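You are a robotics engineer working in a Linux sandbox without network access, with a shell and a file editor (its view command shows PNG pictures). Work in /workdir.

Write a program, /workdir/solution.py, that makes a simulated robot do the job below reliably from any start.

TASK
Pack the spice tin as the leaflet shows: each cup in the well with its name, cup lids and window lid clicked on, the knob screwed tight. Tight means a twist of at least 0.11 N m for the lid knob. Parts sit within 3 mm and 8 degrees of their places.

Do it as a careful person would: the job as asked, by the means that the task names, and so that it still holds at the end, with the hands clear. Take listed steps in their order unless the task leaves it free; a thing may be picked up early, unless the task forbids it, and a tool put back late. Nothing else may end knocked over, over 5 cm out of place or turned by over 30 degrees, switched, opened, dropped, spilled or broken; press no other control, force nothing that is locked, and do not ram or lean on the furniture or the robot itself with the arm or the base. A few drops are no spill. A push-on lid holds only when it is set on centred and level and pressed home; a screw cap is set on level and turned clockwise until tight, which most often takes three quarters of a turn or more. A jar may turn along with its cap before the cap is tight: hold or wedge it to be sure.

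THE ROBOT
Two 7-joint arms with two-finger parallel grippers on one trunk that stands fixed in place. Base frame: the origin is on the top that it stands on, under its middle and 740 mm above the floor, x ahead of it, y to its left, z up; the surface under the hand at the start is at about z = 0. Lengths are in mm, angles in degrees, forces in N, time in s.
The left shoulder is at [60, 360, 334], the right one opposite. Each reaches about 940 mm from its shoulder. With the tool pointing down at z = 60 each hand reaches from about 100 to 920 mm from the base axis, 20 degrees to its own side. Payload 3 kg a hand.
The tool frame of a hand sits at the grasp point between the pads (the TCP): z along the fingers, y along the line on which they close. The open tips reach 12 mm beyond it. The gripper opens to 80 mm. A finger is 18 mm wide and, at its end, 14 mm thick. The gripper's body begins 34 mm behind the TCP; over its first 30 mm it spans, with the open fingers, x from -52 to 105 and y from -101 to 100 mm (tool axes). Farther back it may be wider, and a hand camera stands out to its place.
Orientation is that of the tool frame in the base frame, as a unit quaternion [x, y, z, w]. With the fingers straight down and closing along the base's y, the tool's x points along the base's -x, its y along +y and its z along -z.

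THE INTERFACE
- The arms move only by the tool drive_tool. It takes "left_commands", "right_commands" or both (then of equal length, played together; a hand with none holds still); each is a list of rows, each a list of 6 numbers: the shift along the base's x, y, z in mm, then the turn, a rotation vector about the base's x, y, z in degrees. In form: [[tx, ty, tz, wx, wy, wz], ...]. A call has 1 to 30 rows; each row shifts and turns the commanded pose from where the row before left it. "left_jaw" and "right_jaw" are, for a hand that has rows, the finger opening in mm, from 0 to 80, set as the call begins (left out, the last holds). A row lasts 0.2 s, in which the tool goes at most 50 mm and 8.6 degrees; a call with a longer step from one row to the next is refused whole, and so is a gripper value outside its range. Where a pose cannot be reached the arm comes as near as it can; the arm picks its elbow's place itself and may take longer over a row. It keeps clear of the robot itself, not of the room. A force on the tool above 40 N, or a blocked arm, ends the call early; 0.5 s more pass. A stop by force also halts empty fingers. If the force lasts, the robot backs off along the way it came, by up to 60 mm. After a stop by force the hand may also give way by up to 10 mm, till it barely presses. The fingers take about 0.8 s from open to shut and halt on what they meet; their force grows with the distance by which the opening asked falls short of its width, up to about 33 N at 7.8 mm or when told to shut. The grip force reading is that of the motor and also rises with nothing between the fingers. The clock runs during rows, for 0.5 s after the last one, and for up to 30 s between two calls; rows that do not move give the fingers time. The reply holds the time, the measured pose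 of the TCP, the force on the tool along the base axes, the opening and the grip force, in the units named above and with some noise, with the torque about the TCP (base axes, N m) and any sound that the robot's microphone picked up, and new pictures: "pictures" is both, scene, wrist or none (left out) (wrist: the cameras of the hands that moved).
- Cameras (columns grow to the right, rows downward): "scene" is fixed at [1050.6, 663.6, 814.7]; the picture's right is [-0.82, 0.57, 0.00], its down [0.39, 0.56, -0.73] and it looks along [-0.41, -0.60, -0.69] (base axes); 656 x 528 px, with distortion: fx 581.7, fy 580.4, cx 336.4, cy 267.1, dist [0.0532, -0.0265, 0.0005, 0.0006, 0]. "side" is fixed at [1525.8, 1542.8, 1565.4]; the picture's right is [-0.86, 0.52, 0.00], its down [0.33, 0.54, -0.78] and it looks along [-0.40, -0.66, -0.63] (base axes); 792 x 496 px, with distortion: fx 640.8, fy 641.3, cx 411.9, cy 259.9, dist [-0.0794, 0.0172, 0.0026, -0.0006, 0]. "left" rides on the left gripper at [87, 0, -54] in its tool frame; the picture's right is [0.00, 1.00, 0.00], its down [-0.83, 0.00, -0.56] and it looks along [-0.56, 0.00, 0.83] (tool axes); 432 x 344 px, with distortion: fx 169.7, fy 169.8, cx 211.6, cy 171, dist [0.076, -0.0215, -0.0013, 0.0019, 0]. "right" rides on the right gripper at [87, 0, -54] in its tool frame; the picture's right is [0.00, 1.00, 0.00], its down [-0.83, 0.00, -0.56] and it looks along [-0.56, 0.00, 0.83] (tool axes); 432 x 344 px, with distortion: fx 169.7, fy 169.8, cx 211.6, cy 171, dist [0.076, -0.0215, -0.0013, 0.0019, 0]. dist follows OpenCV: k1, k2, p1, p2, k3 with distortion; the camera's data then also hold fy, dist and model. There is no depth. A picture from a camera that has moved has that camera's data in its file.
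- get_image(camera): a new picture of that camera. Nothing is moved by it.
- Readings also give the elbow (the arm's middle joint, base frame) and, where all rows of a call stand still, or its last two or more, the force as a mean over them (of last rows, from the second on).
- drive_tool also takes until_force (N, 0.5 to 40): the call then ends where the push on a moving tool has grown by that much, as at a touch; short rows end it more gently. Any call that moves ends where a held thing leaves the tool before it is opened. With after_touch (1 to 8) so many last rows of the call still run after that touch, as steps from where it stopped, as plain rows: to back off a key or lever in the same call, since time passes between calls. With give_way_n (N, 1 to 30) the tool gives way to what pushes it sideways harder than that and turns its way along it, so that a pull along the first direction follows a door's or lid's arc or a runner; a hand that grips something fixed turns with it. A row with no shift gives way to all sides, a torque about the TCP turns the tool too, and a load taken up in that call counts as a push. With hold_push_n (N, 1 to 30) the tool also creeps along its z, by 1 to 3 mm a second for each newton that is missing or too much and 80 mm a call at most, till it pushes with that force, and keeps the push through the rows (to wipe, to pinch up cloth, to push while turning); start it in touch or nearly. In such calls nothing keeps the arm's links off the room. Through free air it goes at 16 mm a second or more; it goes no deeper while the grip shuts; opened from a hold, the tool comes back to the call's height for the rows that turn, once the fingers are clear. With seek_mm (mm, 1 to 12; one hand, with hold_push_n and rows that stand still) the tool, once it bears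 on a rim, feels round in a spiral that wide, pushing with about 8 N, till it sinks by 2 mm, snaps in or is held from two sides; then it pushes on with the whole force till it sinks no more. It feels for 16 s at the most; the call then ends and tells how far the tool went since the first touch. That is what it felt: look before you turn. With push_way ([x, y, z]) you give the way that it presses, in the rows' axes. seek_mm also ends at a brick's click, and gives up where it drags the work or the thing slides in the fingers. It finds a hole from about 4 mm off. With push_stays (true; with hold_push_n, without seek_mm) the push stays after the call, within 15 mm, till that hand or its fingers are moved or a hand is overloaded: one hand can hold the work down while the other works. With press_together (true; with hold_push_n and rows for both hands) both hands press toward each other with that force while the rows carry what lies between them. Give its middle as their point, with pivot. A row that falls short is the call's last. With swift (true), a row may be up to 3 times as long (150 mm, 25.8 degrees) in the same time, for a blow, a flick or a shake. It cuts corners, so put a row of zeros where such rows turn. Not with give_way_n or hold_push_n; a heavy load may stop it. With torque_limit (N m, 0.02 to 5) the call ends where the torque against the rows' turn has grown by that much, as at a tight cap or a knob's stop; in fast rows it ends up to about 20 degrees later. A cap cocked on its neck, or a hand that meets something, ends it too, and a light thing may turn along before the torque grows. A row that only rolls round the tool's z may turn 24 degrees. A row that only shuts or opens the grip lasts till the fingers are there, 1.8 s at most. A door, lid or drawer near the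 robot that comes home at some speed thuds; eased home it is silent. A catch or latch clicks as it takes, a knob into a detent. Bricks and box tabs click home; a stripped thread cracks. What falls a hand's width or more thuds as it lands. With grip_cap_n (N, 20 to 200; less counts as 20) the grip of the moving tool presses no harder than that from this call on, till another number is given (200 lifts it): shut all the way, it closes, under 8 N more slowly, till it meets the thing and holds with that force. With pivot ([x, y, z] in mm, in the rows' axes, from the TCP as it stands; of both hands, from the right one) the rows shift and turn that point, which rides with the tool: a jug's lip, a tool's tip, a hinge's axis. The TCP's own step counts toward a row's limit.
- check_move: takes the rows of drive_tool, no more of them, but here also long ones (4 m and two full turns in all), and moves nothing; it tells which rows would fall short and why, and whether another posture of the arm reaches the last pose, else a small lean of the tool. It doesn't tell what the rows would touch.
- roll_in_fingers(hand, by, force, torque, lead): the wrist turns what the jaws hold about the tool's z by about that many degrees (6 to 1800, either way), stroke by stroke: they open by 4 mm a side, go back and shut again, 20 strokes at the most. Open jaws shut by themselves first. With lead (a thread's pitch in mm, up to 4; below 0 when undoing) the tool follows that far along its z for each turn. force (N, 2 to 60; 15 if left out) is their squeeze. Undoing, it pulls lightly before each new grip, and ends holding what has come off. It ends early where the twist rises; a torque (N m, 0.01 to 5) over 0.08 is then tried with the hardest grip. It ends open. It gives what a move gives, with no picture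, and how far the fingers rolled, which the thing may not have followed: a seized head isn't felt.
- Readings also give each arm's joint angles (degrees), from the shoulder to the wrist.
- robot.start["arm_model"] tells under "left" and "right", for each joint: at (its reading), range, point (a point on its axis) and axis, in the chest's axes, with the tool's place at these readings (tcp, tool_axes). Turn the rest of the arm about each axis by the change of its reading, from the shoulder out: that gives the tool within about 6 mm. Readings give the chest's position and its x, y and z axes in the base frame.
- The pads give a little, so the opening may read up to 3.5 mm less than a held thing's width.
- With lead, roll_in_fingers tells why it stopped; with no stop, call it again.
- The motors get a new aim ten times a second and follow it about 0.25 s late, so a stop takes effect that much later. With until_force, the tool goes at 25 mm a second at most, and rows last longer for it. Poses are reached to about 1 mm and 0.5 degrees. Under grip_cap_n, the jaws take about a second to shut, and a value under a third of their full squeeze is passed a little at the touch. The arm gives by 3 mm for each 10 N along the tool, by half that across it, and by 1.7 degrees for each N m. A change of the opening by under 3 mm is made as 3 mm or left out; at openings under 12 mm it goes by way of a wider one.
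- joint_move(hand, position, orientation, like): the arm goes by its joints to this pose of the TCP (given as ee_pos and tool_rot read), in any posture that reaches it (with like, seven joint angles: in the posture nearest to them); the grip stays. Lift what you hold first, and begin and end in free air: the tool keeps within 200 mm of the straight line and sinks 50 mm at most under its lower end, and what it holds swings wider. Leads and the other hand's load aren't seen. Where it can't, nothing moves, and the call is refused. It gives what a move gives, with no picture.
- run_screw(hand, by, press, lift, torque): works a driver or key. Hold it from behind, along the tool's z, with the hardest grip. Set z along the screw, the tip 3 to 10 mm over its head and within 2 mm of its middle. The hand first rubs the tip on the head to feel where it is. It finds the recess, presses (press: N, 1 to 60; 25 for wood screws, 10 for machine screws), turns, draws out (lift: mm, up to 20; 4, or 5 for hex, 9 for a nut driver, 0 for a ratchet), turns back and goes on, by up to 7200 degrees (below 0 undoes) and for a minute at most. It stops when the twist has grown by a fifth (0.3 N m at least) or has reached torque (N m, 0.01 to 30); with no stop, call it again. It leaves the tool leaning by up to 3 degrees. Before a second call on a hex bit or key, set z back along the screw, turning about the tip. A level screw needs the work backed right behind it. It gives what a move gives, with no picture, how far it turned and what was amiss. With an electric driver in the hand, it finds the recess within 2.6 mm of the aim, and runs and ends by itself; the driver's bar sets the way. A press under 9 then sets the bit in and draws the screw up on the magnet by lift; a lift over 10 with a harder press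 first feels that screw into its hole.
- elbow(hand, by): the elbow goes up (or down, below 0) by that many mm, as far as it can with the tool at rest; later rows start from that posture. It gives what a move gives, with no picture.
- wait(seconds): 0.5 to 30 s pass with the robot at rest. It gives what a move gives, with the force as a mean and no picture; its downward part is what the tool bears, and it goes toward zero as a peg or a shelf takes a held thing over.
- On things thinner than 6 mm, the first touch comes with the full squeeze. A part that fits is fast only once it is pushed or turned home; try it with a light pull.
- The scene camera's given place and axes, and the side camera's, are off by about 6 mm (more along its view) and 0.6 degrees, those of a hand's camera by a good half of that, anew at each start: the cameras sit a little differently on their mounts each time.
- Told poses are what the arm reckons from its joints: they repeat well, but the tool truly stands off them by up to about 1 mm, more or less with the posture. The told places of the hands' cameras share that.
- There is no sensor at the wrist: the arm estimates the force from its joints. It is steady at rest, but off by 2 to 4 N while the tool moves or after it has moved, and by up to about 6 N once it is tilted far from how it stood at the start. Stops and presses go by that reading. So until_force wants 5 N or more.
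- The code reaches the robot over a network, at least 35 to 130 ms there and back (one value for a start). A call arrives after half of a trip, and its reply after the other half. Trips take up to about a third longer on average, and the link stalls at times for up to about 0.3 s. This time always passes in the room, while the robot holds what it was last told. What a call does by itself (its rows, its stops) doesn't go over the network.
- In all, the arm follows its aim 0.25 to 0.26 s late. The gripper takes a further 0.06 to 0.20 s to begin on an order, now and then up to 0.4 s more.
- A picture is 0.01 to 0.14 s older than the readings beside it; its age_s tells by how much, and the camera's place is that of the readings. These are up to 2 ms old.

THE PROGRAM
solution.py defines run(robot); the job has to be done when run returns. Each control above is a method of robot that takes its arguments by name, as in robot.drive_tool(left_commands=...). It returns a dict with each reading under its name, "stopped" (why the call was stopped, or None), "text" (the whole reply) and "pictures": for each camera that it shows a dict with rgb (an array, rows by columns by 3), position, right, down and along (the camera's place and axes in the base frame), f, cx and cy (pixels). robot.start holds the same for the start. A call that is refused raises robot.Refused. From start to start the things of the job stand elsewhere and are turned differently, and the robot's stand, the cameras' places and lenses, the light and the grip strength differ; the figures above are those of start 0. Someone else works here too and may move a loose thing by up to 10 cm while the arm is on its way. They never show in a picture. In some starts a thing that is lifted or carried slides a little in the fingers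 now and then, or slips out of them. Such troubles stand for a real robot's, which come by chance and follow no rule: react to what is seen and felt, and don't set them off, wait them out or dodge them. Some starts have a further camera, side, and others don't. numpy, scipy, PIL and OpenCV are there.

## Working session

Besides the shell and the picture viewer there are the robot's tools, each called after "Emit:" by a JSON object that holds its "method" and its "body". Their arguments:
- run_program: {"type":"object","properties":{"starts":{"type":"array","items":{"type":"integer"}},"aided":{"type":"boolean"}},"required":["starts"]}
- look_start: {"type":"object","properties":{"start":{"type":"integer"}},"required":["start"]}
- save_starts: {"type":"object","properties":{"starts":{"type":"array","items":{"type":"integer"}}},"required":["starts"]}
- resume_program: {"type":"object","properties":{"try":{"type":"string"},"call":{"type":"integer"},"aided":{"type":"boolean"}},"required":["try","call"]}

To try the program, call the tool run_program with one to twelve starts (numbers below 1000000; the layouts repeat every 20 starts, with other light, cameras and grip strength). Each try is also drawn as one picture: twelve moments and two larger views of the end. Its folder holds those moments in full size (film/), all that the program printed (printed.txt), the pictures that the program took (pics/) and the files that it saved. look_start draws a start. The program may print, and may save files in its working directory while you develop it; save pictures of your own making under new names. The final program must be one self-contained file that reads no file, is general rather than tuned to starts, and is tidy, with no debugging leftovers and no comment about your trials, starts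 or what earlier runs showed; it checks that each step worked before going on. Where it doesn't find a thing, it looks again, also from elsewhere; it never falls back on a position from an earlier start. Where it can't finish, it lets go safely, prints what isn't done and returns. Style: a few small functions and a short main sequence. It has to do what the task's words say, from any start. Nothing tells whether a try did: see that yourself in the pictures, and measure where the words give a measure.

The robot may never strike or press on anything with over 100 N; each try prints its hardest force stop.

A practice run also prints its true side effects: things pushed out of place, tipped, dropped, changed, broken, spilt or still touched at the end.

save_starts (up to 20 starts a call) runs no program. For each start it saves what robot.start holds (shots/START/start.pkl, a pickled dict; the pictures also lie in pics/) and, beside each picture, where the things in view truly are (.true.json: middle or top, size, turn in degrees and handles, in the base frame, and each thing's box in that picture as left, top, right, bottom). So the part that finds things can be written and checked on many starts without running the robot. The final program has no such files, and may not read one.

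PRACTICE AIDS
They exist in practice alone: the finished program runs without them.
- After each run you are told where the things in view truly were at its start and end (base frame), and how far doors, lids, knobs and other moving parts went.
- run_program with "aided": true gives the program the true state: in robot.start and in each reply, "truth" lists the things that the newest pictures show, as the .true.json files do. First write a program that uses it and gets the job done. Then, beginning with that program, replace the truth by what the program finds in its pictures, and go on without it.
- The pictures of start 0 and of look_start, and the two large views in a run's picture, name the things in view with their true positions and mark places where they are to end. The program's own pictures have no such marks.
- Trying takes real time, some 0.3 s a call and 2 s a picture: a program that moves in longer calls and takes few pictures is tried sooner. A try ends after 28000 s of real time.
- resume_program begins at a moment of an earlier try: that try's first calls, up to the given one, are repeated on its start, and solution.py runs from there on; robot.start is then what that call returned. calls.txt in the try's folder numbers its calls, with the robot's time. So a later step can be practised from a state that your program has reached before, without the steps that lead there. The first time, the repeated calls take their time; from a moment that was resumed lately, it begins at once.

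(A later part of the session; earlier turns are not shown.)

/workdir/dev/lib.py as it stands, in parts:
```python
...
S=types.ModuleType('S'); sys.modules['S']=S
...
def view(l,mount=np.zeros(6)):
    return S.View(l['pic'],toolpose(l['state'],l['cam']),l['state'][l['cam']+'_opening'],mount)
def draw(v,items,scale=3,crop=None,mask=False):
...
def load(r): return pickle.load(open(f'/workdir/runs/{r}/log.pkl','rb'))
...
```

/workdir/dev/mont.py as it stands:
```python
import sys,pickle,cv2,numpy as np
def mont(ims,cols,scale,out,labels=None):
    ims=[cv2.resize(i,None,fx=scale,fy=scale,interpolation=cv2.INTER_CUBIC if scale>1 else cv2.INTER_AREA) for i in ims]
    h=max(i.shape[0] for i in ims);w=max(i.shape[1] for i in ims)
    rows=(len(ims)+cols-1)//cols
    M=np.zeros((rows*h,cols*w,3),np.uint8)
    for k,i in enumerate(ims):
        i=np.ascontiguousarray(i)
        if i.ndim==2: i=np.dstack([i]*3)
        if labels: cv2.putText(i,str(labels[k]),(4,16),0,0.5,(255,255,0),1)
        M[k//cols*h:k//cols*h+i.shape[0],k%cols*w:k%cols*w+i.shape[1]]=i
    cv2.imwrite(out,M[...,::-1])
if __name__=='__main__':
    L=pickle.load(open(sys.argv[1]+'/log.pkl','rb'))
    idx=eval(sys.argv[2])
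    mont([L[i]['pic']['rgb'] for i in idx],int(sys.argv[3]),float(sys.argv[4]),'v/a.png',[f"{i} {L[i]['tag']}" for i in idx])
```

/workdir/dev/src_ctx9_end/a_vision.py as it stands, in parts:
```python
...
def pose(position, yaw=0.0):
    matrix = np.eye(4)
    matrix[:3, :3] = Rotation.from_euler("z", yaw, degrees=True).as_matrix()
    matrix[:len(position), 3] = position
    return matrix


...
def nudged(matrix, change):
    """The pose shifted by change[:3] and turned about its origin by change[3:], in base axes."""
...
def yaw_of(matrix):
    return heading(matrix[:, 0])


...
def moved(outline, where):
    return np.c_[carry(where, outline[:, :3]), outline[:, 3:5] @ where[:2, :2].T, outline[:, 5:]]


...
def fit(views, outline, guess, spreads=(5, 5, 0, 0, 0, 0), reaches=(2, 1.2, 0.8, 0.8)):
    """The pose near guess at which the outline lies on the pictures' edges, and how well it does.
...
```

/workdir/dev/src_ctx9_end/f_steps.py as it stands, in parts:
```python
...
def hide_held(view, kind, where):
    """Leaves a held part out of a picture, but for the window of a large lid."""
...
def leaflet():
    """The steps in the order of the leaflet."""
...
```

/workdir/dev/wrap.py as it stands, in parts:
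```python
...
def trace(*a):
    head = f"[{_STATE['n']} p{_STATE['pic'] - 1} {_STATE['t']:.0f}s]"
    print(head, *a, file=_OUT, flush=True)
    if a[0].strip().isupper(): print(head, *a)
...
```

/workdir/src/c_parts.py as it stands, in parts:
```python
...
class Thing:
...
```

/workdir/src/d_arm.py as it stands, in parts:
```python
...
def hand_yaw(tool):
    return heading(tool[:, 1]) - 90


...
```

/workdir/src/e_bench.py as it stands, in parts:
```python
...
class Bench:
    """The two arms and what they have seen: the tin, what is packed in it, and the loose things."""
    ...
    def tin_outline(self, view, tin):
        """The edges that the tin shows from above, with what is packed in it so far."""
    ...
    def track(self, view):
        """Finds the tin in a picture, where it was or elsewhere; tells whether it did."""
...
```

```bash
cd /workdir; grep -n "calibrated\|glint" runs/059_start1096/trace.txt; grep -A32 "fetch salt" runs/059_start1096/trace.txt | head -30 | cut -c1-140;  grep -B4 -A14 "fetch first scoop" runs/059_start1096/trace.txt | head -30 | cut -c1-140; cat dev/replay.py
```

```text
2:[16 p6 24s] calibrated [-3.3  2.5 -0.4 -0.2  0.3  0.1] 0.9130845536136042 5
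3:[16 p6 24s] glint [0.2 1. ] 0.6935251798561151 balance [-0.9  0.   2.8]
6:[40 p17 78s] calibrated [-4.7 -0.1  2.3 -0.3 -0.1  0. ] 0.8072916666666666 5
7:[40 p17 78s] glint [0.6 0.9] 0.6144927536231884 balance [-1.8  0.   3.4]
[160 p43 282s]  fetch salt right yaw 30 plain True [ 719.4 -178.5] [(array([ 721.1, -179. ]), 0.85)]
[163 p44 286s]   second [-0.5 -0.3] 0.0 0.64
[168 p44 291s]   take salt [ 720.6 -179.3   40.5] short -0.2 [ 720.8 -180.    40.3]
[169 p44 293s]   width 50.8
[174 p45 302s]   hold [-2.  -0.1 -0.1] tilt 1.0 0.62
[174 p45 302s]   track [520.5 -91. ] 87.3 0.57 first 0.57 0.0
[180 p45 310s]   entry [-0.5  0.5 11.9]
[181 p45 311s]   set [ 517.4 -154.2   44.4] gap 3.4 [ 517.3 -154.6   52.9] -2.1 
[181 p45 311s] AGAIN salt
[184 p46 315s]   hold [-0.7 -0.1  0.8] tilt 0.6 0.61
[184 p46 315s]   track [519.3 -90.5] 86.9 0.55 first 0.54 0.0
[190 p46 324s]   entry [ 0.8  0.2 12. ]
[191 p46 326s]   set [ 514.4 -153.7   44.4] gap 3.7 [ 516.6 -153.8   53.2] 0.9 
[191 p46 326s] AGAIN salt
[194 p47 329s]   hold [-0.5 -0.1  0.4] tilt 0.3 0.61
[194 p47 329s]   track [519.2 -90.6] 87.1 0.56 first 0.56 0.0
[198 p47 336s]   entry [ 0.   0.2 12.3]
[199 p47 337s]   set [ 515.9 -152.4   44.4] gap 3.7 [ 516.8 -152.9   53.2] 3.2 
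[199 p47 337s] AGAIN salt
[202 p48 340s]   hold [-0.5 -0.1  0.6] tilt 0.1 0.6
[202 p48 340s]   track [519.2 -90.8] 86.9 0.55 first 0.55 0.0
[208 p48 349s]   entry [-0.1  0.2 12. ]
[209 p48 350s]   set [ 515.7 -155.2   44.4] gap -0.6 [ 516.  -154.7   48.9] 2.1 
[215 p50 358s]   inspect salt [0.7 0.7 1. ] rise 1.4 turn -0.0 0.88
[217 p51 361s]  fetch mustard right yaw 10 plain True [ 679.2 -428.5] [(array([ 681.2, -428.5]), 0.85)]
[220 p52 366s]   second [-0.4 -0.5] 0.0 0.7
[222 p52 369s]   take mustard [ 680.8 -429.    40.5] short -0.3 [ 681.2 -428.3   40.2]
[223 p52 370s]   width 50.8
[228 p53 379s]   hold [-1.2 -0.1  0.8] tilt 1.0 0.66
[228 p53 379s]   track [517.6 -89.3] 88.5 0.63 first 0.62 0.0
[550 p98 863s]   track [517.8 -90.4] 88.5 0.79 first 0.79 0.0
[554 p98 870s]   entry [ 0.1 -0.  27.7]
[555 p98 875s]   set [518.2 -90.3  76. ] gap 0.0 [518.1 -91.   76. ] 2.6 
[561 p100 882s]   inspect inner lid [ 0.2 -0.6  0.6] rise 1.2 turn 0.7 0.61
[563 p101 886s]  fetch first scoop right yaw -267 plain True [ 648.8 -249.4] [(array([ 649.4, -250.1]), 0.78)]
[566 p102 891s]   second [0.2 0.3] 0.5 0.69
[571 p102 897s]   take scoop [ 649.4 -245.3   14.5] short -0.3 [ 648.6 -245.4   14.2]
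[572 p102 899s]   width 11.2
[577 p103 907s]   hold [-0.5 -0.1  0.5] tilt 1.2 0.55
[577 p103 907s]   track [518.9 -90.3] 85.7 0.48 first 0.38 0.3
[577 p103 907s]   base inner lid [0.1 0.1] [ 0.1 -0.5] 0.45
[583 p103 916s]   entry [0.  0.5 8.7]
[584 p103 919s]   set [567.2 -90.1  76.2] gap 2.2 [568.2 -89.7  78.4] -0.3 
[590 p105 926s]   inspect first scoop [ 0.9 -0.9  3.3] rise 5.4 turn -0.0 0.72
[597 p108 938s] FELL [] tin [518.9 -90.3]
[597 p108 938s]   track [517.6 -89.9] 88.6 0.67 first 0.58 1.1
[597 p108 938s] FOUND [567.3 -95.1  65.3] tilt 4 0.64
[597 p108 938s]   hollow [1.31, 2.08, 0.93]
[597 p108 938s]   inspect first scoop [ 2.  -3.   3.2] rise 5.3 turn -3.3 0.64
--
[615 p110 1002s] FELL [] tin [517.6 -89.9]
[623 p114 1020s] FELL [] tin [517.6 -89.9]
[623 p114 1020s] TIPPED [700.5  72.4   0. ] 4 (array([700.5,  71.4,   6.5]), array([0., 0., 1.])) 0.8
[624 p114 1023s]    elbow 0.48 0.27 [-0.2 -0.2  0.1] 
[627 p115 1034s]  fetch first scoop right yaw 90 plain True [700.5  71.4] [(array([701.7,  71.4]), 0.8)]
[630 p116 1039s]   second [-0.2  0. ] 1.5 0.73
[632 p116 1042s]   take scoop [701.4  76.   14.5] short -0.5 [701.8  76.4  14. ]
[633 p116 1044s]   width 11.2
[638 p117 1052s]   hold [-0.3 -0.1  0.5] tilt 0.8 0.68
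[638 p117 1052s]   track [519.  -90.3] 85.8 0.47 first 0.36 0.8
import sys; sys.path.insert(0,'/workdir/dev')
from lib import *
import json
def picview(run,name,mount,opening,ref):
    """ref: a log entry of the same start and camera, to get the camera's place in the tool"""
    d=json.load(open(f'/workdir/runs/{run}/pics/{name}.json')); d['rgb']=cv2.imread(f'/workdir/runs/{run}/pics/{name}.png')[...,::-1].copy()
    def cam(p):
        T=np.eye(4); T[:3,:3]=S.Rotation.from_matrix(np.array([p[a] for a in('right','down','along')]).T).as_matrix(); T[:3,3]=p['position']; return T
    tool=cam(d)@np.linalg.inv(cam(ref['pic']))@toolpose(ref['state'],ref['cam'])
    d['position']=np.array(d['position'])
    return S.View(d,tool,opening,mount)
```

```bash
cd /workdir; grep "track\|inspect" runs/059_start1096/trace.txt | head -12 | cut -c1-140; cat > dev/t1096.py <<'E'
from lib import *
def bench_of(l):
    b=S.Bench.__new__(S.Bench); b.tin=l['tin'].copy(); b.rim=S.moved(S.TIN_OUTLINE,np.linalg.inv(b.tin)@S.nudged(b.tin,[0.5,0.9,0]))
    kinds={st.key:st.kind for st in S.leaflet()}
    b.packed={k:S.Thing(kinds[k],k,p) for k,p in l['packed'].items()}
    return b
KIND={k.name:k for k in S.KINDS}
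def prep(l):
    v=view(l,l['mount']); b=bench_of(l)
    if l['held']: S.hide_held(v,KIND[l['held']],v.tool@l['grip'])
    return v,b
if __name__=='__main__':
    ims=[]
    for r,i,truth in (('059_start1096',45,S.pose([520,-90.5],89.7)),('059_start1096',103,S.pose([518,-90.3],89)),('059_start1050',98,S.pose([503.2,-88.7],86.6))):
        l=load(r)[i]; v,b=prep(l)
        b.track(v); print(b.tin[:2,3],S.yaw_of(b.tin))
        t,q=S.fit([v],b.tin_outline(v,truth),truth,(5,5,0,0,0,3)); print('from truth',t[:2,3],S.yaw_of(t),q)
        t,q=S.fit([v],b.tin_outline(v,truth),truth,(5,5,0,0,0,3),(1,0.8,0.8)); print('from truth, short reach',t[:2,3],S.yaw_of(t),q)
        ims+= [draw(v,[],2)[:600],draw(v,[(b.tin_outline(v,b.tin),b.tin)],2,mask=True)[:600]]
    mont(ims,2,1,'/tmp/x.png')
E
python3 dev/t1096.py
```

```text
[67 p25 136s]   track [519.6 -90.6] 89.4 0.76 first 0.76 0.0
[80 p27 154s]   inspect turmeric [0.8 0.1 1.7] rise 2.5 turn 0.0 1.0
[93 p30 180s]   track [519.5 -90. ] 89.4 0.73 first 0.73 0.0
[105 p32 196s]   inspect chilli [ 0.  -0.3  1.1] rise 2.5 turn 0.0 0.99
[118 p35 218s]   track [519.6 -90.3] 89.4 0.73 first 0.73 0.0
[131 p37 236s]   inspect mint [-0.9  0.7  1. ] rise 2.0 turn -0.0 0.99
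[145 p40 260s]   track [519.5 -90.2] 89.5 0.85 first 0.85 0.0
[158 p42 277s]   inspect cumin [-0.1  1.   1.1] rise 2.4 turn 0.0 0.91
[174 p45 302s]   track [520.5 -91. ] 87.3 0.57 first 0.57 0.0
[184 p46 315s]   track [519.3 -90.5] 86.9 0.55 first 0.54 0.0
[194 p47 329s]   track [519.2 -90.6] 87.1 0.56 first 0.56 0.0
[202 p48 340s]   track [519.2 -90.8] 86.9 0.55 first 0.55 0.0
[520.54 -91.05] 87.23952554445788
from truth [520.55 -91.05] 87.27049017003459 0.5625
from truth, short reach [520.62 -91.03] 87.60255919351202 0.528125
[518.98 -90.29] 85.67151103024828
from truth [518.62 -90.37] 87.852238384848 0.38010657193605685
from truth, short reach [518.62 -90.37] 87.84673118477136 0.38010657193605685
[503.07 -89.46] 87.08444304306724
from truth [503.09 -89.42] 86.79355045086174 0.517921146953405
from truth, short reach [503.09 -89.42] 86.81292443125018 0.5152603231597845
```

View /tmp/x.png

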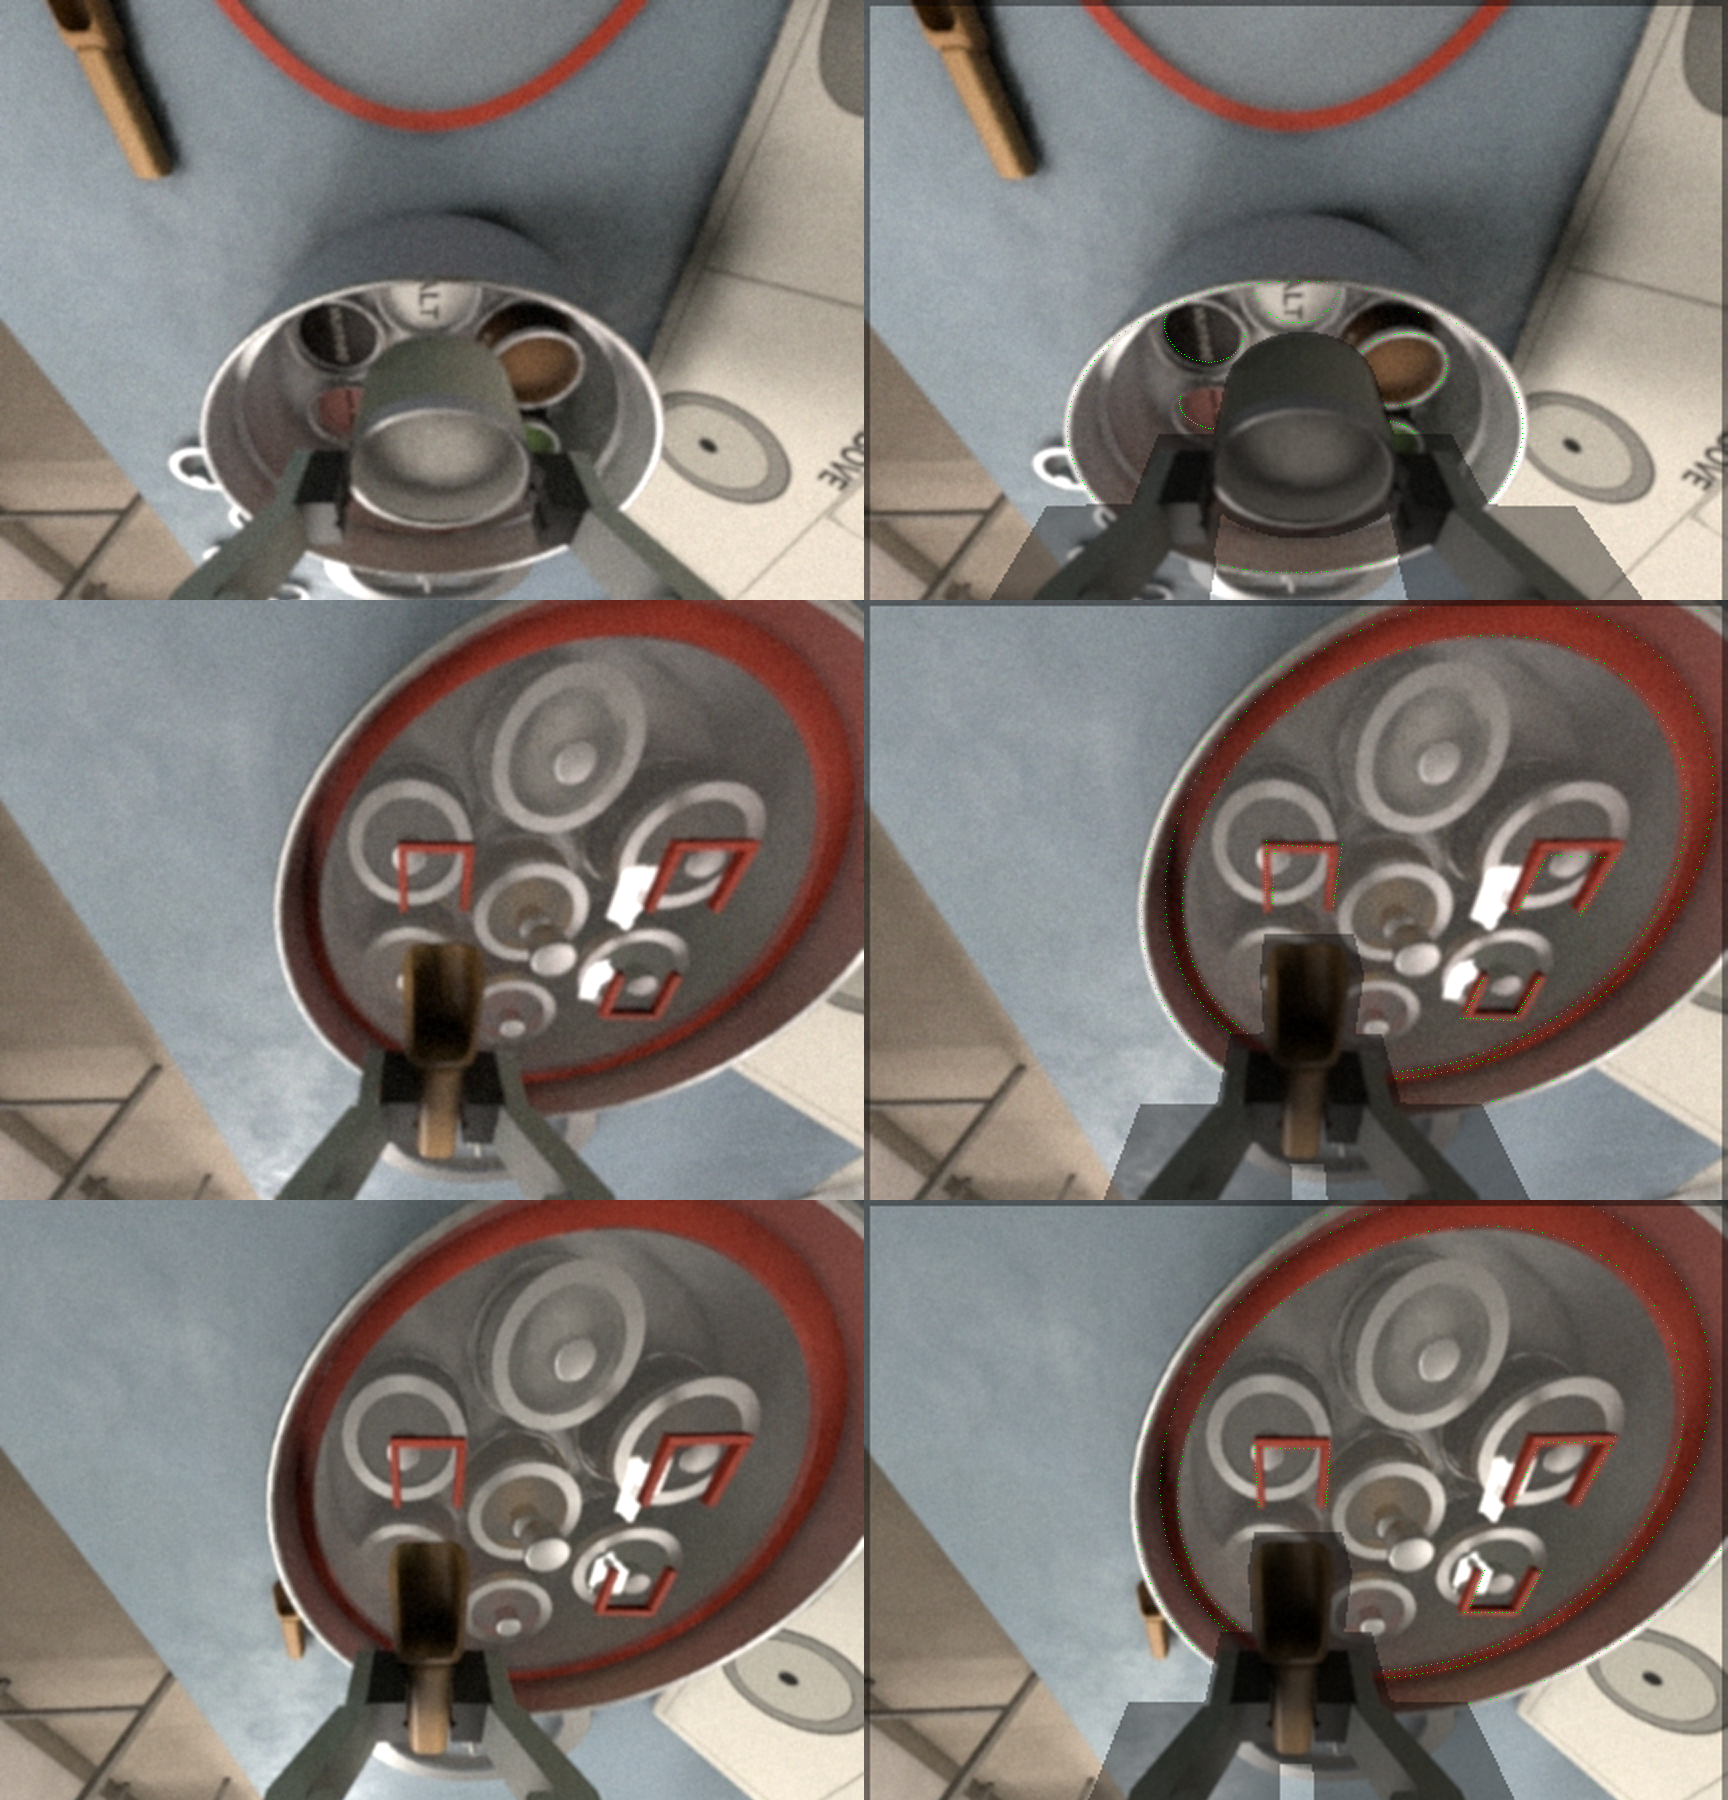

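```bash
cd /workdir; cat > dev/t2.py <<'E'
from t1096 import *
import sys
for r in sys.argv[1:]:
    L=load('059_start'+r); print(r)
    for i,l in enumerate(L):
        if l['held'] not in ('cup','scoop'): continue
        v,b=prep(l); t0=b.tin
        o=b.tin_outline(v,t0)
        t,q=S.fit([v],o,t0,(5,5,0,0,0,3))
        t1,q1=S.fit([v],o,t0,(5,5,3,0,0,3))
        t2,q2=S.fit([v],o,t0,(5,5,3,1,1,3))
        d=np.linalg.inv(t0)@t2
        print(i,l['cam'][0],l['held'],round(S.hand_yaw(v.tool)),t[:2,3].round(1),round(S.yaw_of(t),1),round(q,2),'|z',t1[:3,3].round(1),round(S.yaw_of(t1),1),round(q1,2),'|6',t2[:3,3].round(1),S.Rotation.from_matrix(d[:3,:3]).as_rotvec(degrees=True).round(1),round(q2,2))
E
python3 dev/t2.py 1096 1050
```

```text
1096
25 r cup 30 [519.6 -90.6] 89.3 0.75 |z [519.6 -90.6   0. ] 89.4 0.76 |6 [519.5 -90.5  -0. ] [-1.  -0.5 -0.2] 0.78
30 r cup 89 [519.5 -90. ] 89.4 0.73 |z [519.5 -90.1   0.5] 89.4 0.76 |6 [519.5 -90.    0.4] [-0.1 -0.7  0.1] 0.79
35 r cup -211 [519.6 -90.3] 89.4 0.74 |z [519.8 -90.2   0.7] 89.5 0.79 |6 [519.9 -90.2   0.9] [-0.4 -0.1 -0.1] 0.8
40 r cup -151 [519.5 -90.2] 89.5 0.86 |z [519.7 -90.1   0.3] 89.6 0.86 |6 [519.7 -90.1   0.4] [-0.4  0.   0.1] 0.89
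45 r cup 90 [520.6 -91.1] 87.3 0.56 |z [520.7 -90.7   1.1] 88.4 0.64 |6 [520.7 -90.2   1. ] [-0.2 -0.6 -1.5] 0.76
46 r cup 88 [519.4 -90.6] 86.9 0.55 |z [519.4 -90.5   1.2] 88.3 0.66 |6 [519.5 -89.8   1.1] [-0.2 -0.6  0.7] 0.78
47 r cup 87 [519.3 -90.6] 86.9 0.57 |z [519.5 -90.1   1. ] 88.1 0.61 |6 [519.6 -89.6   0.8] [-0.3 -0.7  0.8] 0.73
48 r cup 87 [519.3 -90.8] 86.9 0.55 |z [519.4 -90.3   1.2] 88.1 0.62 |6 [519.4 -89.9   1. ] [-0.1 -0.6  0.7] 0.73
53 r cup -33 [517.6 -89.3] 88.5 0.63 |z [517.6 -89.2   0.3] 88.5 0.65 |6 [517.5 -89.3   0.3] [-0.3 -0.7  1.7] 0.67
58 r cup 28 [517.4 -89.7] 88.7 0.62 |z [517.3 -89.9   0.7] 88.7 0.62 |6 [517.7 -89.5   0.1] [-0.5 -0.7  0.2] 0.67
103 r scoop 90 [518.6 -90.4] 87.8 0.37 |z [518.4 -90.4   1.3] 88.6 0.72 |6 [518.2 -90.1   1.1] [ 0.3 -0.3 -0.3] 0.73
117 r scoop 89 [518.2 -90.7] 88.4 0.34 |z [518.4 -90.4   1.3] 88.7 0.74 |6 [518.2 -90.2   1.2] [ 0.2 -0.3 -0.1] 0.79
131 r scoop -270 [518.9 -90.3] 87.7 0.44 |z [518.4 -90.5   1.4] 88.6 0.74 |6 [518.2 -90.2   0.8] [0.8 0.  2.1] 0.67
132 r scoop 86 [519.1 -90.3] 85.9 0.44 |z [518.4 -90.3   1.6] 88.6 0.71 |6 [518.2 -90.1   1.3] [ 0.4 -0.2  2.5] 0.74
133 r scoop 87 [518.9 -90.6] 86.1 0.47 |z [518.3 -90.8   1.3] 88.5 0.71 |6 [518.1 -90.5   0.9] [ 0.6 -0.1  0.8] 0.69
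134 r scoop 87 [518.9 -90.6] 85.7 0.46 |z [518.6 -90.6   1.2] 88.8 0.72 |6 [518.4 -90.3   0.9] [ 0.4 -0.3  2.6] 0.75
135 r scoop 86 [518.9 -90.5] 85.8 0.44 |z [518.5 -90.6   1.2] 89.0 0.72 |6 [518.3 -90.2   0.9] [ 0.4 -0.3  2.9] 0.76
143 l scoop -91 [519.  -90.1] 89.3 0.7 |z [518.9 -90.1   0.1] 89.2 0.7 |6 [519.  -90.3   0. ] [-0.   0.2  0.7] 0.72
1050
25 r cup 26 [502.5 -88. ] 86.4 0.8 |z [502.4 -87.9   0.1] 86.4 0.8 |6 [502.4 -87.9  -0.1] [-0.8 -0.4 -0.1] 0.84
30 r cup 87 [502.9 -88.1] 86.3 0.81 |z [503.  -88.1  -0.1] 86.3 0.82 |6 [502.9 -88.   -0.1] [-0.2 -0.3 -0. ] 0.84
35 r cup -214 [503.  -87.8] 86.4 0.82 |z [503.1 -87.8   0.4] 86.4 0.81 |6 [503.2 -87.8   0.5] [-0.4  0.4  0. ] 0.86
40 r cup -153 [502.7 -87.4] 86.6 0.88 |z [502.6 -87.4  -0.2] 86.6 0.89 |6 [502.7 -87.4  -0.1] [-0.5  0.2  0.2] 0.92
45 r cup 86 [503.1 -88.5] 84.6 0.6 |z [503.  -88.6   0.9] 85.4 0.71 |6 [503.1 -88.    0.8] [-0.  -0.4 -1.2] 0.76
50 r cup -36 [502.2 -87.7] 86.3 0.66 |z [502.1 -87.7   0.2] 86.3 0.68 |6 [502.2 -87.7   0.1] [-0.5 -0.2  1.7] 0.73
55 r cup 26 [502.2 -88.1] 86.4 0.68 |z [502.3 -88.2   0.2] 86.4 0.68 |6 [502.4 -88.   -0.1] [-0.2 -0.4  0.1] 0.7
98 r scoop 87 [503.1 -89.4] 86.8 0.52 |z [503.3 -89.3   0.9] 86.5 0.76 |6 [503.1 -89.2   0.7] [ 0.4 -0.1 -0.2] 0.78
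112 l scoop -93 [504.2 -88.7] 86.9 0.74 |z [503.9 -88.6  -0.4] 86.7 0.77 |6 [503.8 -88.8  -0.5] [-0.   0.3  0.2] 0.78
119 r scoop 88 [503.3 -88.9] 86.7 0.74 |z [503.4 -88.9  -0.2] 86.6 0.75 |6 [503.4 -88.8  -0.1] [ 0.3 -0.2 -0.5] 0.76
```

```bash
cd /workdir; cat > dev/t3.py <<'E'
from t1096 import *
import sys,re,pickle
out=[]
for r in sys.argv[2:]:
    L=load('059_start'+r); gaps={}
    for line in open(f'/workdir/runs/059_start{r}/trace.txt'):
        m=re.match(r'\[\d+ p(\d+) \d+s\]   set .* gap (\S+) ',line)
        if m: gaps[int(m[1])]=float(m[2])
    for i,l in enumerate(L):
        if not l['held']: continue
        v,b=prep(l); t0=b.tin
        o=b.tin_outline(v,t0); y=3*('window lid' not in b.packed)
        res=[S.fit([v],o,t0,sp) for sp in ((5,5,0,0,0,y),(5,5,1,0,0,y),(5,5,1,.3,.3,y))]
        out.append(dict(r=r,i=i,cam=l['cam'],held=l['held'],gap=gaps.get(i,np.nan),res=res,t0=t0,yaw=S.hand_yaw(v.tool)))
pickle.dump(out,open(sys.argv[1],'wb'))
E
(python3 dev/t3.py /tmp/a.pk 99 1048 1001 1075 1021 1096 & python3 dev/t3.py /tmp/b.pk 1065 1059 1086 1087 1050; wait); cat > dev/t4.py <<'E'
from lib import *
import pickle
O=pickle.load(open('/tmp/a.pk','rb'))+pickle.load(open('/tmp/b.pk','rb'))
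for kind in ('cup','cup lid','inner lid','scoop','window lid','knob'):
    X=[o for o in O if o['held']==kind]; print(kind,len(X))
    for k in range(3):
        dy=[];dp=[]
        for o in X:
            same=[p for p in O if p['r']==o['r'] and p['held'] in (('cup','cup lid') if kind.startswith('cup') else ('inner lid','scoop','window lid','knob'))]
            dy.append(S.yaw_of(o['res'][k][0])-np.median([S.yaw_of(p['res'][k][0]) for p in same]))
            dp.append(o['res'][k][0][:2,3]-np.median([p['res'][k][0][:2,3] for p in same],0))
        z=np.array([o['res'][k][0][2,3] for o in X]); g=np.array([o['gap'] for o in X]); q=np.array([o['res'][k][1] for o in X]); ok=np.isfinite(g)&(np.abs(g)<2.1)
        print('  ',k,'q mean/min',q.mean().round(2),q.min().round(2),'yaw sd/max',np.std(dy).round(2),np.abs(dy).max().round(1),'pos sd',np.std(dp,0),'z',z.mean().round(2),z.std().round(2),z.min().round(1),z.max().round(1),'corr gap',np.corrcoef(z[ok],g[ok])[0,1].round(2) if k else '', 'gap sd',g[ok].std().round(2))
E
python3 dev/t4.py
```

```text
cup 80
   0 q mean/min 0.78 0.55 yaw sd/max 0.6 2.1 pos sd [0.58 0.57] z 0.0 0.0 0.0 0.0 corr gap  gap sd 0.36
   1 q mean/min 0.79 0.6 yaw sd/max 0.37 1.2 pos sd [0.59 0.55] z 0.08 0.4 -0.8 1.2 corr gap -0.26 gap sd 0.36
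   2 q mean/min 0.82 0.66 yaw sd/max 0.45 1.4 pos sd [0.58 0.47] z 0.05 0.38 -0.7 1.0 corr gap -0.23 gap sd 0.36
cup lid 77
   0 q mean/min 0.73 0.59 yaw sd/max 0.38 1.0 pos sd [0.48 0.42] z 0.0 0.0 0.0 0.0 corr gap  gap sd 0.45
   1 q mean/min 0.75 0.62 yaw sd/max 0.38 1.0 pos sd [0.49 0.42] z -0.05 0.42 -1.3 1.0 corr gap 0.36 gap sd 0.45
   2 q mean/min 0.76 0.64 yaw sd/max 0.37 1.1 pos sd [0.49 0.4 ] z -0.07 0.41 -0.9 1.0 corr gap 0.33 gap sd 0.45
inner lid 11
   0 q mean/min 0.85 0.8 yaw sd/max 0.41 0.7 pos sd [0.41 0.22] z 0.0 0.0 0.0 0.0 corr gap  gap sd 0.29
   1 q mean/min 0.85 0.82 yaw sd/max 0.33 0.6 pos sd [0.34 0.24] z 0.09 0.26 -0.4 0.6 corr gap 0.33 gap sd 0.29
   2 q mean/min 0.86 0.82 yaw sd/max 0.32 0.7 pos sd [0.27 0.16] z 0.06 0.26 -0.4 0.6 corr gap 0.32 gap sd 0.29
scoop 29
   0 q mean/min 0.68 0.34 yaw sd/max 0.84 2.1 pos sd [0.4  0.38] z 0.0 0.0 0.0 0.0 corr gap  gap sd 0.43
   1 q mean/min 0.77 0.63 yaw sd/max 0.27 0.8 pos sd [0.3  0.38] z 0.44 0.58 -0.4 1.6 corr gap 0.36 gap sd 0.43
   2 q mean/min 0.78 0.63 yaw sd/max 0.38 1.5 pos sd [0.34 0.35] z 0.31 0.53 -0.5 1.4 corr gap 0.34 gap sd 0.43
window lid 17
   0 q mean/min 0.55 0.35 yaw sd/max 0.47 1.7 pos sd [0.42 0.52] z 0.0 0.0 0.0 0.0 corr gap  gap sd 0.36
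   1 q mean/min 0.57 0.43 yaw sd/max 0.3 0.9 pos sd [0.38 0.54] z 0.2 0.35 -0.5 0.8 corr gap 0.84 gap sd 0.36
   2 q mean/min 0.58 0.45 yaw sd/max 0.32 0.8 pos sd [0.39 0.55] z 0.11 0.37 -0.6 0.7 corr gap 0.88 gap sd 0.36
knob 12
   0 q mean/min 0.86 0.74 yaw sd/max 0.76 2.3 pos sd [0.29 0.21] z 0.0 0.0 0.0 0.0 corr gap  gap sd 0.21
   1 q mean/min 0.89 0.82 yaw sd/max 0.65 2.3 pos sd [0.2  0.19] z 0.19 0.23 -0.3 0.6 corr gap 0.21 gap sd 0.21
   2 q mean/min 0.91 0.89 yaw sd/max 0.56 1.9 pos sd [0.16 0.27] z 0.19 0.26 -0.3 0.7 corr gap 0.3 gap sd 0.21
```

```bash
cd /workdir; grep -A40 "fetch window" runs/059_start1086/trace.txt | head -36 | cut -c1-120; grep -A40 "fetch knob" runs/059_start1048/trace.txt | cut -c1-170; for r in runs/059_start*; do grep -A6 "take window" $r/trace.txt | grep track | head -1; done; cat > dev/t5.py <<'E'
from t1096 import *
ims=[]
for r in ('059_start1086','059_start1096'):
    L=load(r); l=[l for l in L if l['held']=='window lid'][0]; v,b=prep(l)
    ims+= [draw(v,[],2)[:600],draw(v,[(b.tin_outline(v,b.tin),b.tin)],2,mask=True)[:600]]
mont(ims,2,1,'/tmp/x.png')
E
python3 dev/t5.py
```

```text
[587 p111 940s]  fetch window lid left yaw -40 plain True [520.4 161.8] [(array([520.1, 163.1]), 0.75)]
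[590 p112 945s]   second [-0.6 -0.5] 0.0 0.69
[595 p112 952s]   take window lid [519.5 162.6  29. ] short 0.4 [519.2 162.   29.4]
[596 p112 953s]   width 19.1
[599 p113 960s]   hold [ 0.1 -0.3  0.2] tilt 0.4 0.9
[599 p113 960s]   track [506.8 -83.3] 84.7 0.41 first 0.41 0.0
[601 p114 963s]   hold [-0.  -0.   0.3] tilt 0.2 0.77
[601 p114 963s]   track [507.8 -83. ] 87.0 0.41 first 0.35 1.1
[603 p115 966s]   hold [ 0.   0.1 -0.2] tilt 0.3 0.74
[603 p115 966s]   track [507.  -83.6] 84.7 0.59 first 0.59 0.0
[605 p116 969s]   hold [ 0.3  0.1 -0.1] tilt 0.3 0.77
[605 p116 969s]   track [507.  -83.3] 84.6 0.43 first 0.43 0.0
[607 p117 973s]   hold [-0.5  0.   0.1] tilt 0.2 0.75
[607 p117 973s]   track [507.3 -83. ] 84.9 0.6 first 0.58 0.0
[609 p118 976s]   hold [ 0.4 -0.3  0.1] tilt 0.3 0.79
[609 p118 976s]   track [506.8 -83.4] 84.5 0.43 first 0.43 0.1
[609 p118 976s] ASIDE window lid
[609 p118 976s]   aside [639.8 121.   29. ] 0
[622 p122 1007s]    elbow 0.31 0.23 [ 0.1  0.3 -0.1] 
[624 p123 1010s]   track [506.7 -83.2] 85.7 0.68 first 0.68 0.0
[624 p123 1010s]   rim [506.5 -83.2] [-0.2 -0. ] 0.58
[624 p123 1010s]   base inner lid [-0.  -0.1] [0.9 0.6] 0.65
[625 p123 1012s]    elbow 0.34 0.12 [ 0.5  0.5 -0.3] 
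[627 p124 1018s]  fetch window lid left yaw -66 plain True [640.  120.6] [(array([640.8, 121.6]), 0.66)]
[630 p125 1022s]   second [-0.1 -0.2] 0.0 0.64
[632 p125 1026s]   take window lid [640.7 121.5  29. ] short -0.1 [641.  121.3  28.9]
[633 p125 1028s]   width 19.3
[636 p126 1034s]   hold [ 0.2 -0.4  0.6] tilt 0.4 0.92
[636 p126 1034s]   track [507.6 -83. ] 87.2 0.47 first 0.47 1.0
[642 p126 1043s]   entry [ 0.2 -0.1 14.2]
[643 p126 1046s]   set [507.7 -82.5 100.3] gap 1.5 [506.7 -82.7 101.8] -2.1 
[644 p126 1047s]    press [506.9 -82.8 101.7] 1.2 
[645 p126 1048s]    press [507.  -82.9 101.7] 3.6 
[646 p126 1048s]    press [507.1 -83.1 101.6] 7.5 
[647 p126 1049s]    press [507.2 -83.2 101.6] 9.9 
[648 p126 1050s]    press [507.2 -83.4 101.6] 13.1 
[590 p108 947s]  fetch knob right yaw -20 plain True [ 418.3 -687.3] [(array([ 418.1, -686.7]), 0.87)]
[593 p109 952s]   second [-0.7 -0. ] 0.0 0.95
[596 p109 956s]   take knob [ 417.4 -686.7   22. ] short 0.1 [ 417.4 -686.5   22.1]
[597 p109 958s]   width 28.1
[602 p110 969s]   hold [-0.2  0.   0.1] tilt 0.3 0.96
[602 p110 969s]   track [ 514.8 -191.6] 89.8 0.93 first 0.93 0.0
[602 p110 969s]   base window lid [ 0. -0.] [0. 0.] 0.92
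[608 p110 976s]   entry [ 0.4 -0.3 13.8]
[609 p110 978s]   set [ 515.  -191.5  124.7] gap 4.2 [ 515.8 -190.9  128.9] 0.7 
[609 p110 978s] AGAIN knob
[612 p111 981s]   hold [ 0.2 -0.  -0.1] tilt 0.1 1.0
[612 p111 981s]   track [ 515.  -191.5] 89.8 0.93 first 0.93 0.0
[612 p111 981s]   base window lid [ 0. -0.] [0. 0.] 0.93
[618 p111 987s]   entry [ 0.4 -0.4 14.1]
[619 p111 993s]   set [ 513.7 -191.5  124.7] gap -0.2 [ 513.9 -192.1  124.5] 0.2 
[620 p111 1044s]    roll 720.0 [ 514.3 -191.7  122.2] 
[621 p111 1105s]    roll 1396.0 [ 514.4 -192.9  119. ] the twist at the wrist rose to the torque asked for
[622 p111 1119s]    roll 1397.0 [ 514.3 -192.4  119. ] the twist at the wrist rose to the torque asked for
[625 p111 1125s] END 19 
[613 p113 994s]   track [498.1 -90.8] 94.7 0.64 first 0.64 0.0
[612 p118 1047s]   track [497.6 -91. ] 95.4 0.62 first 0.62 0.0
[574 p107 920s]   track [ 515.1 -191.7] 89.8 0.74 first 0.74 0.0
[692 p129 1112s]   track [503.2 -88.2] 86.4 0.52 first 0.52 0.0
[601 p114 960s]   track [507.  -39.7] 96.5 0.57 first 0.57 0.0
[615 p110 1011s]   track [508.7 -33.2] 83.6 0.5 first 0.5 0.0
[614 p119 1030s]   track [ 504.4 -101.7] 92.9 0.63 first 0.63 0.0
[599 p113 960s]   track [506.8 -83.3] 84.7 0.41 first 0.41 0.0
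[561 p106 917s]   track [500.4 -80.8] 93.9 0.69 first 0.69 0.0
[806 p153 1408s]   track [518.2 -89.8] 89.4 0.53 first 0.53 0.1
[619 p111 984s]   track [507.1 -41.6] 97.3 0.64 first 0.64 0.0
```

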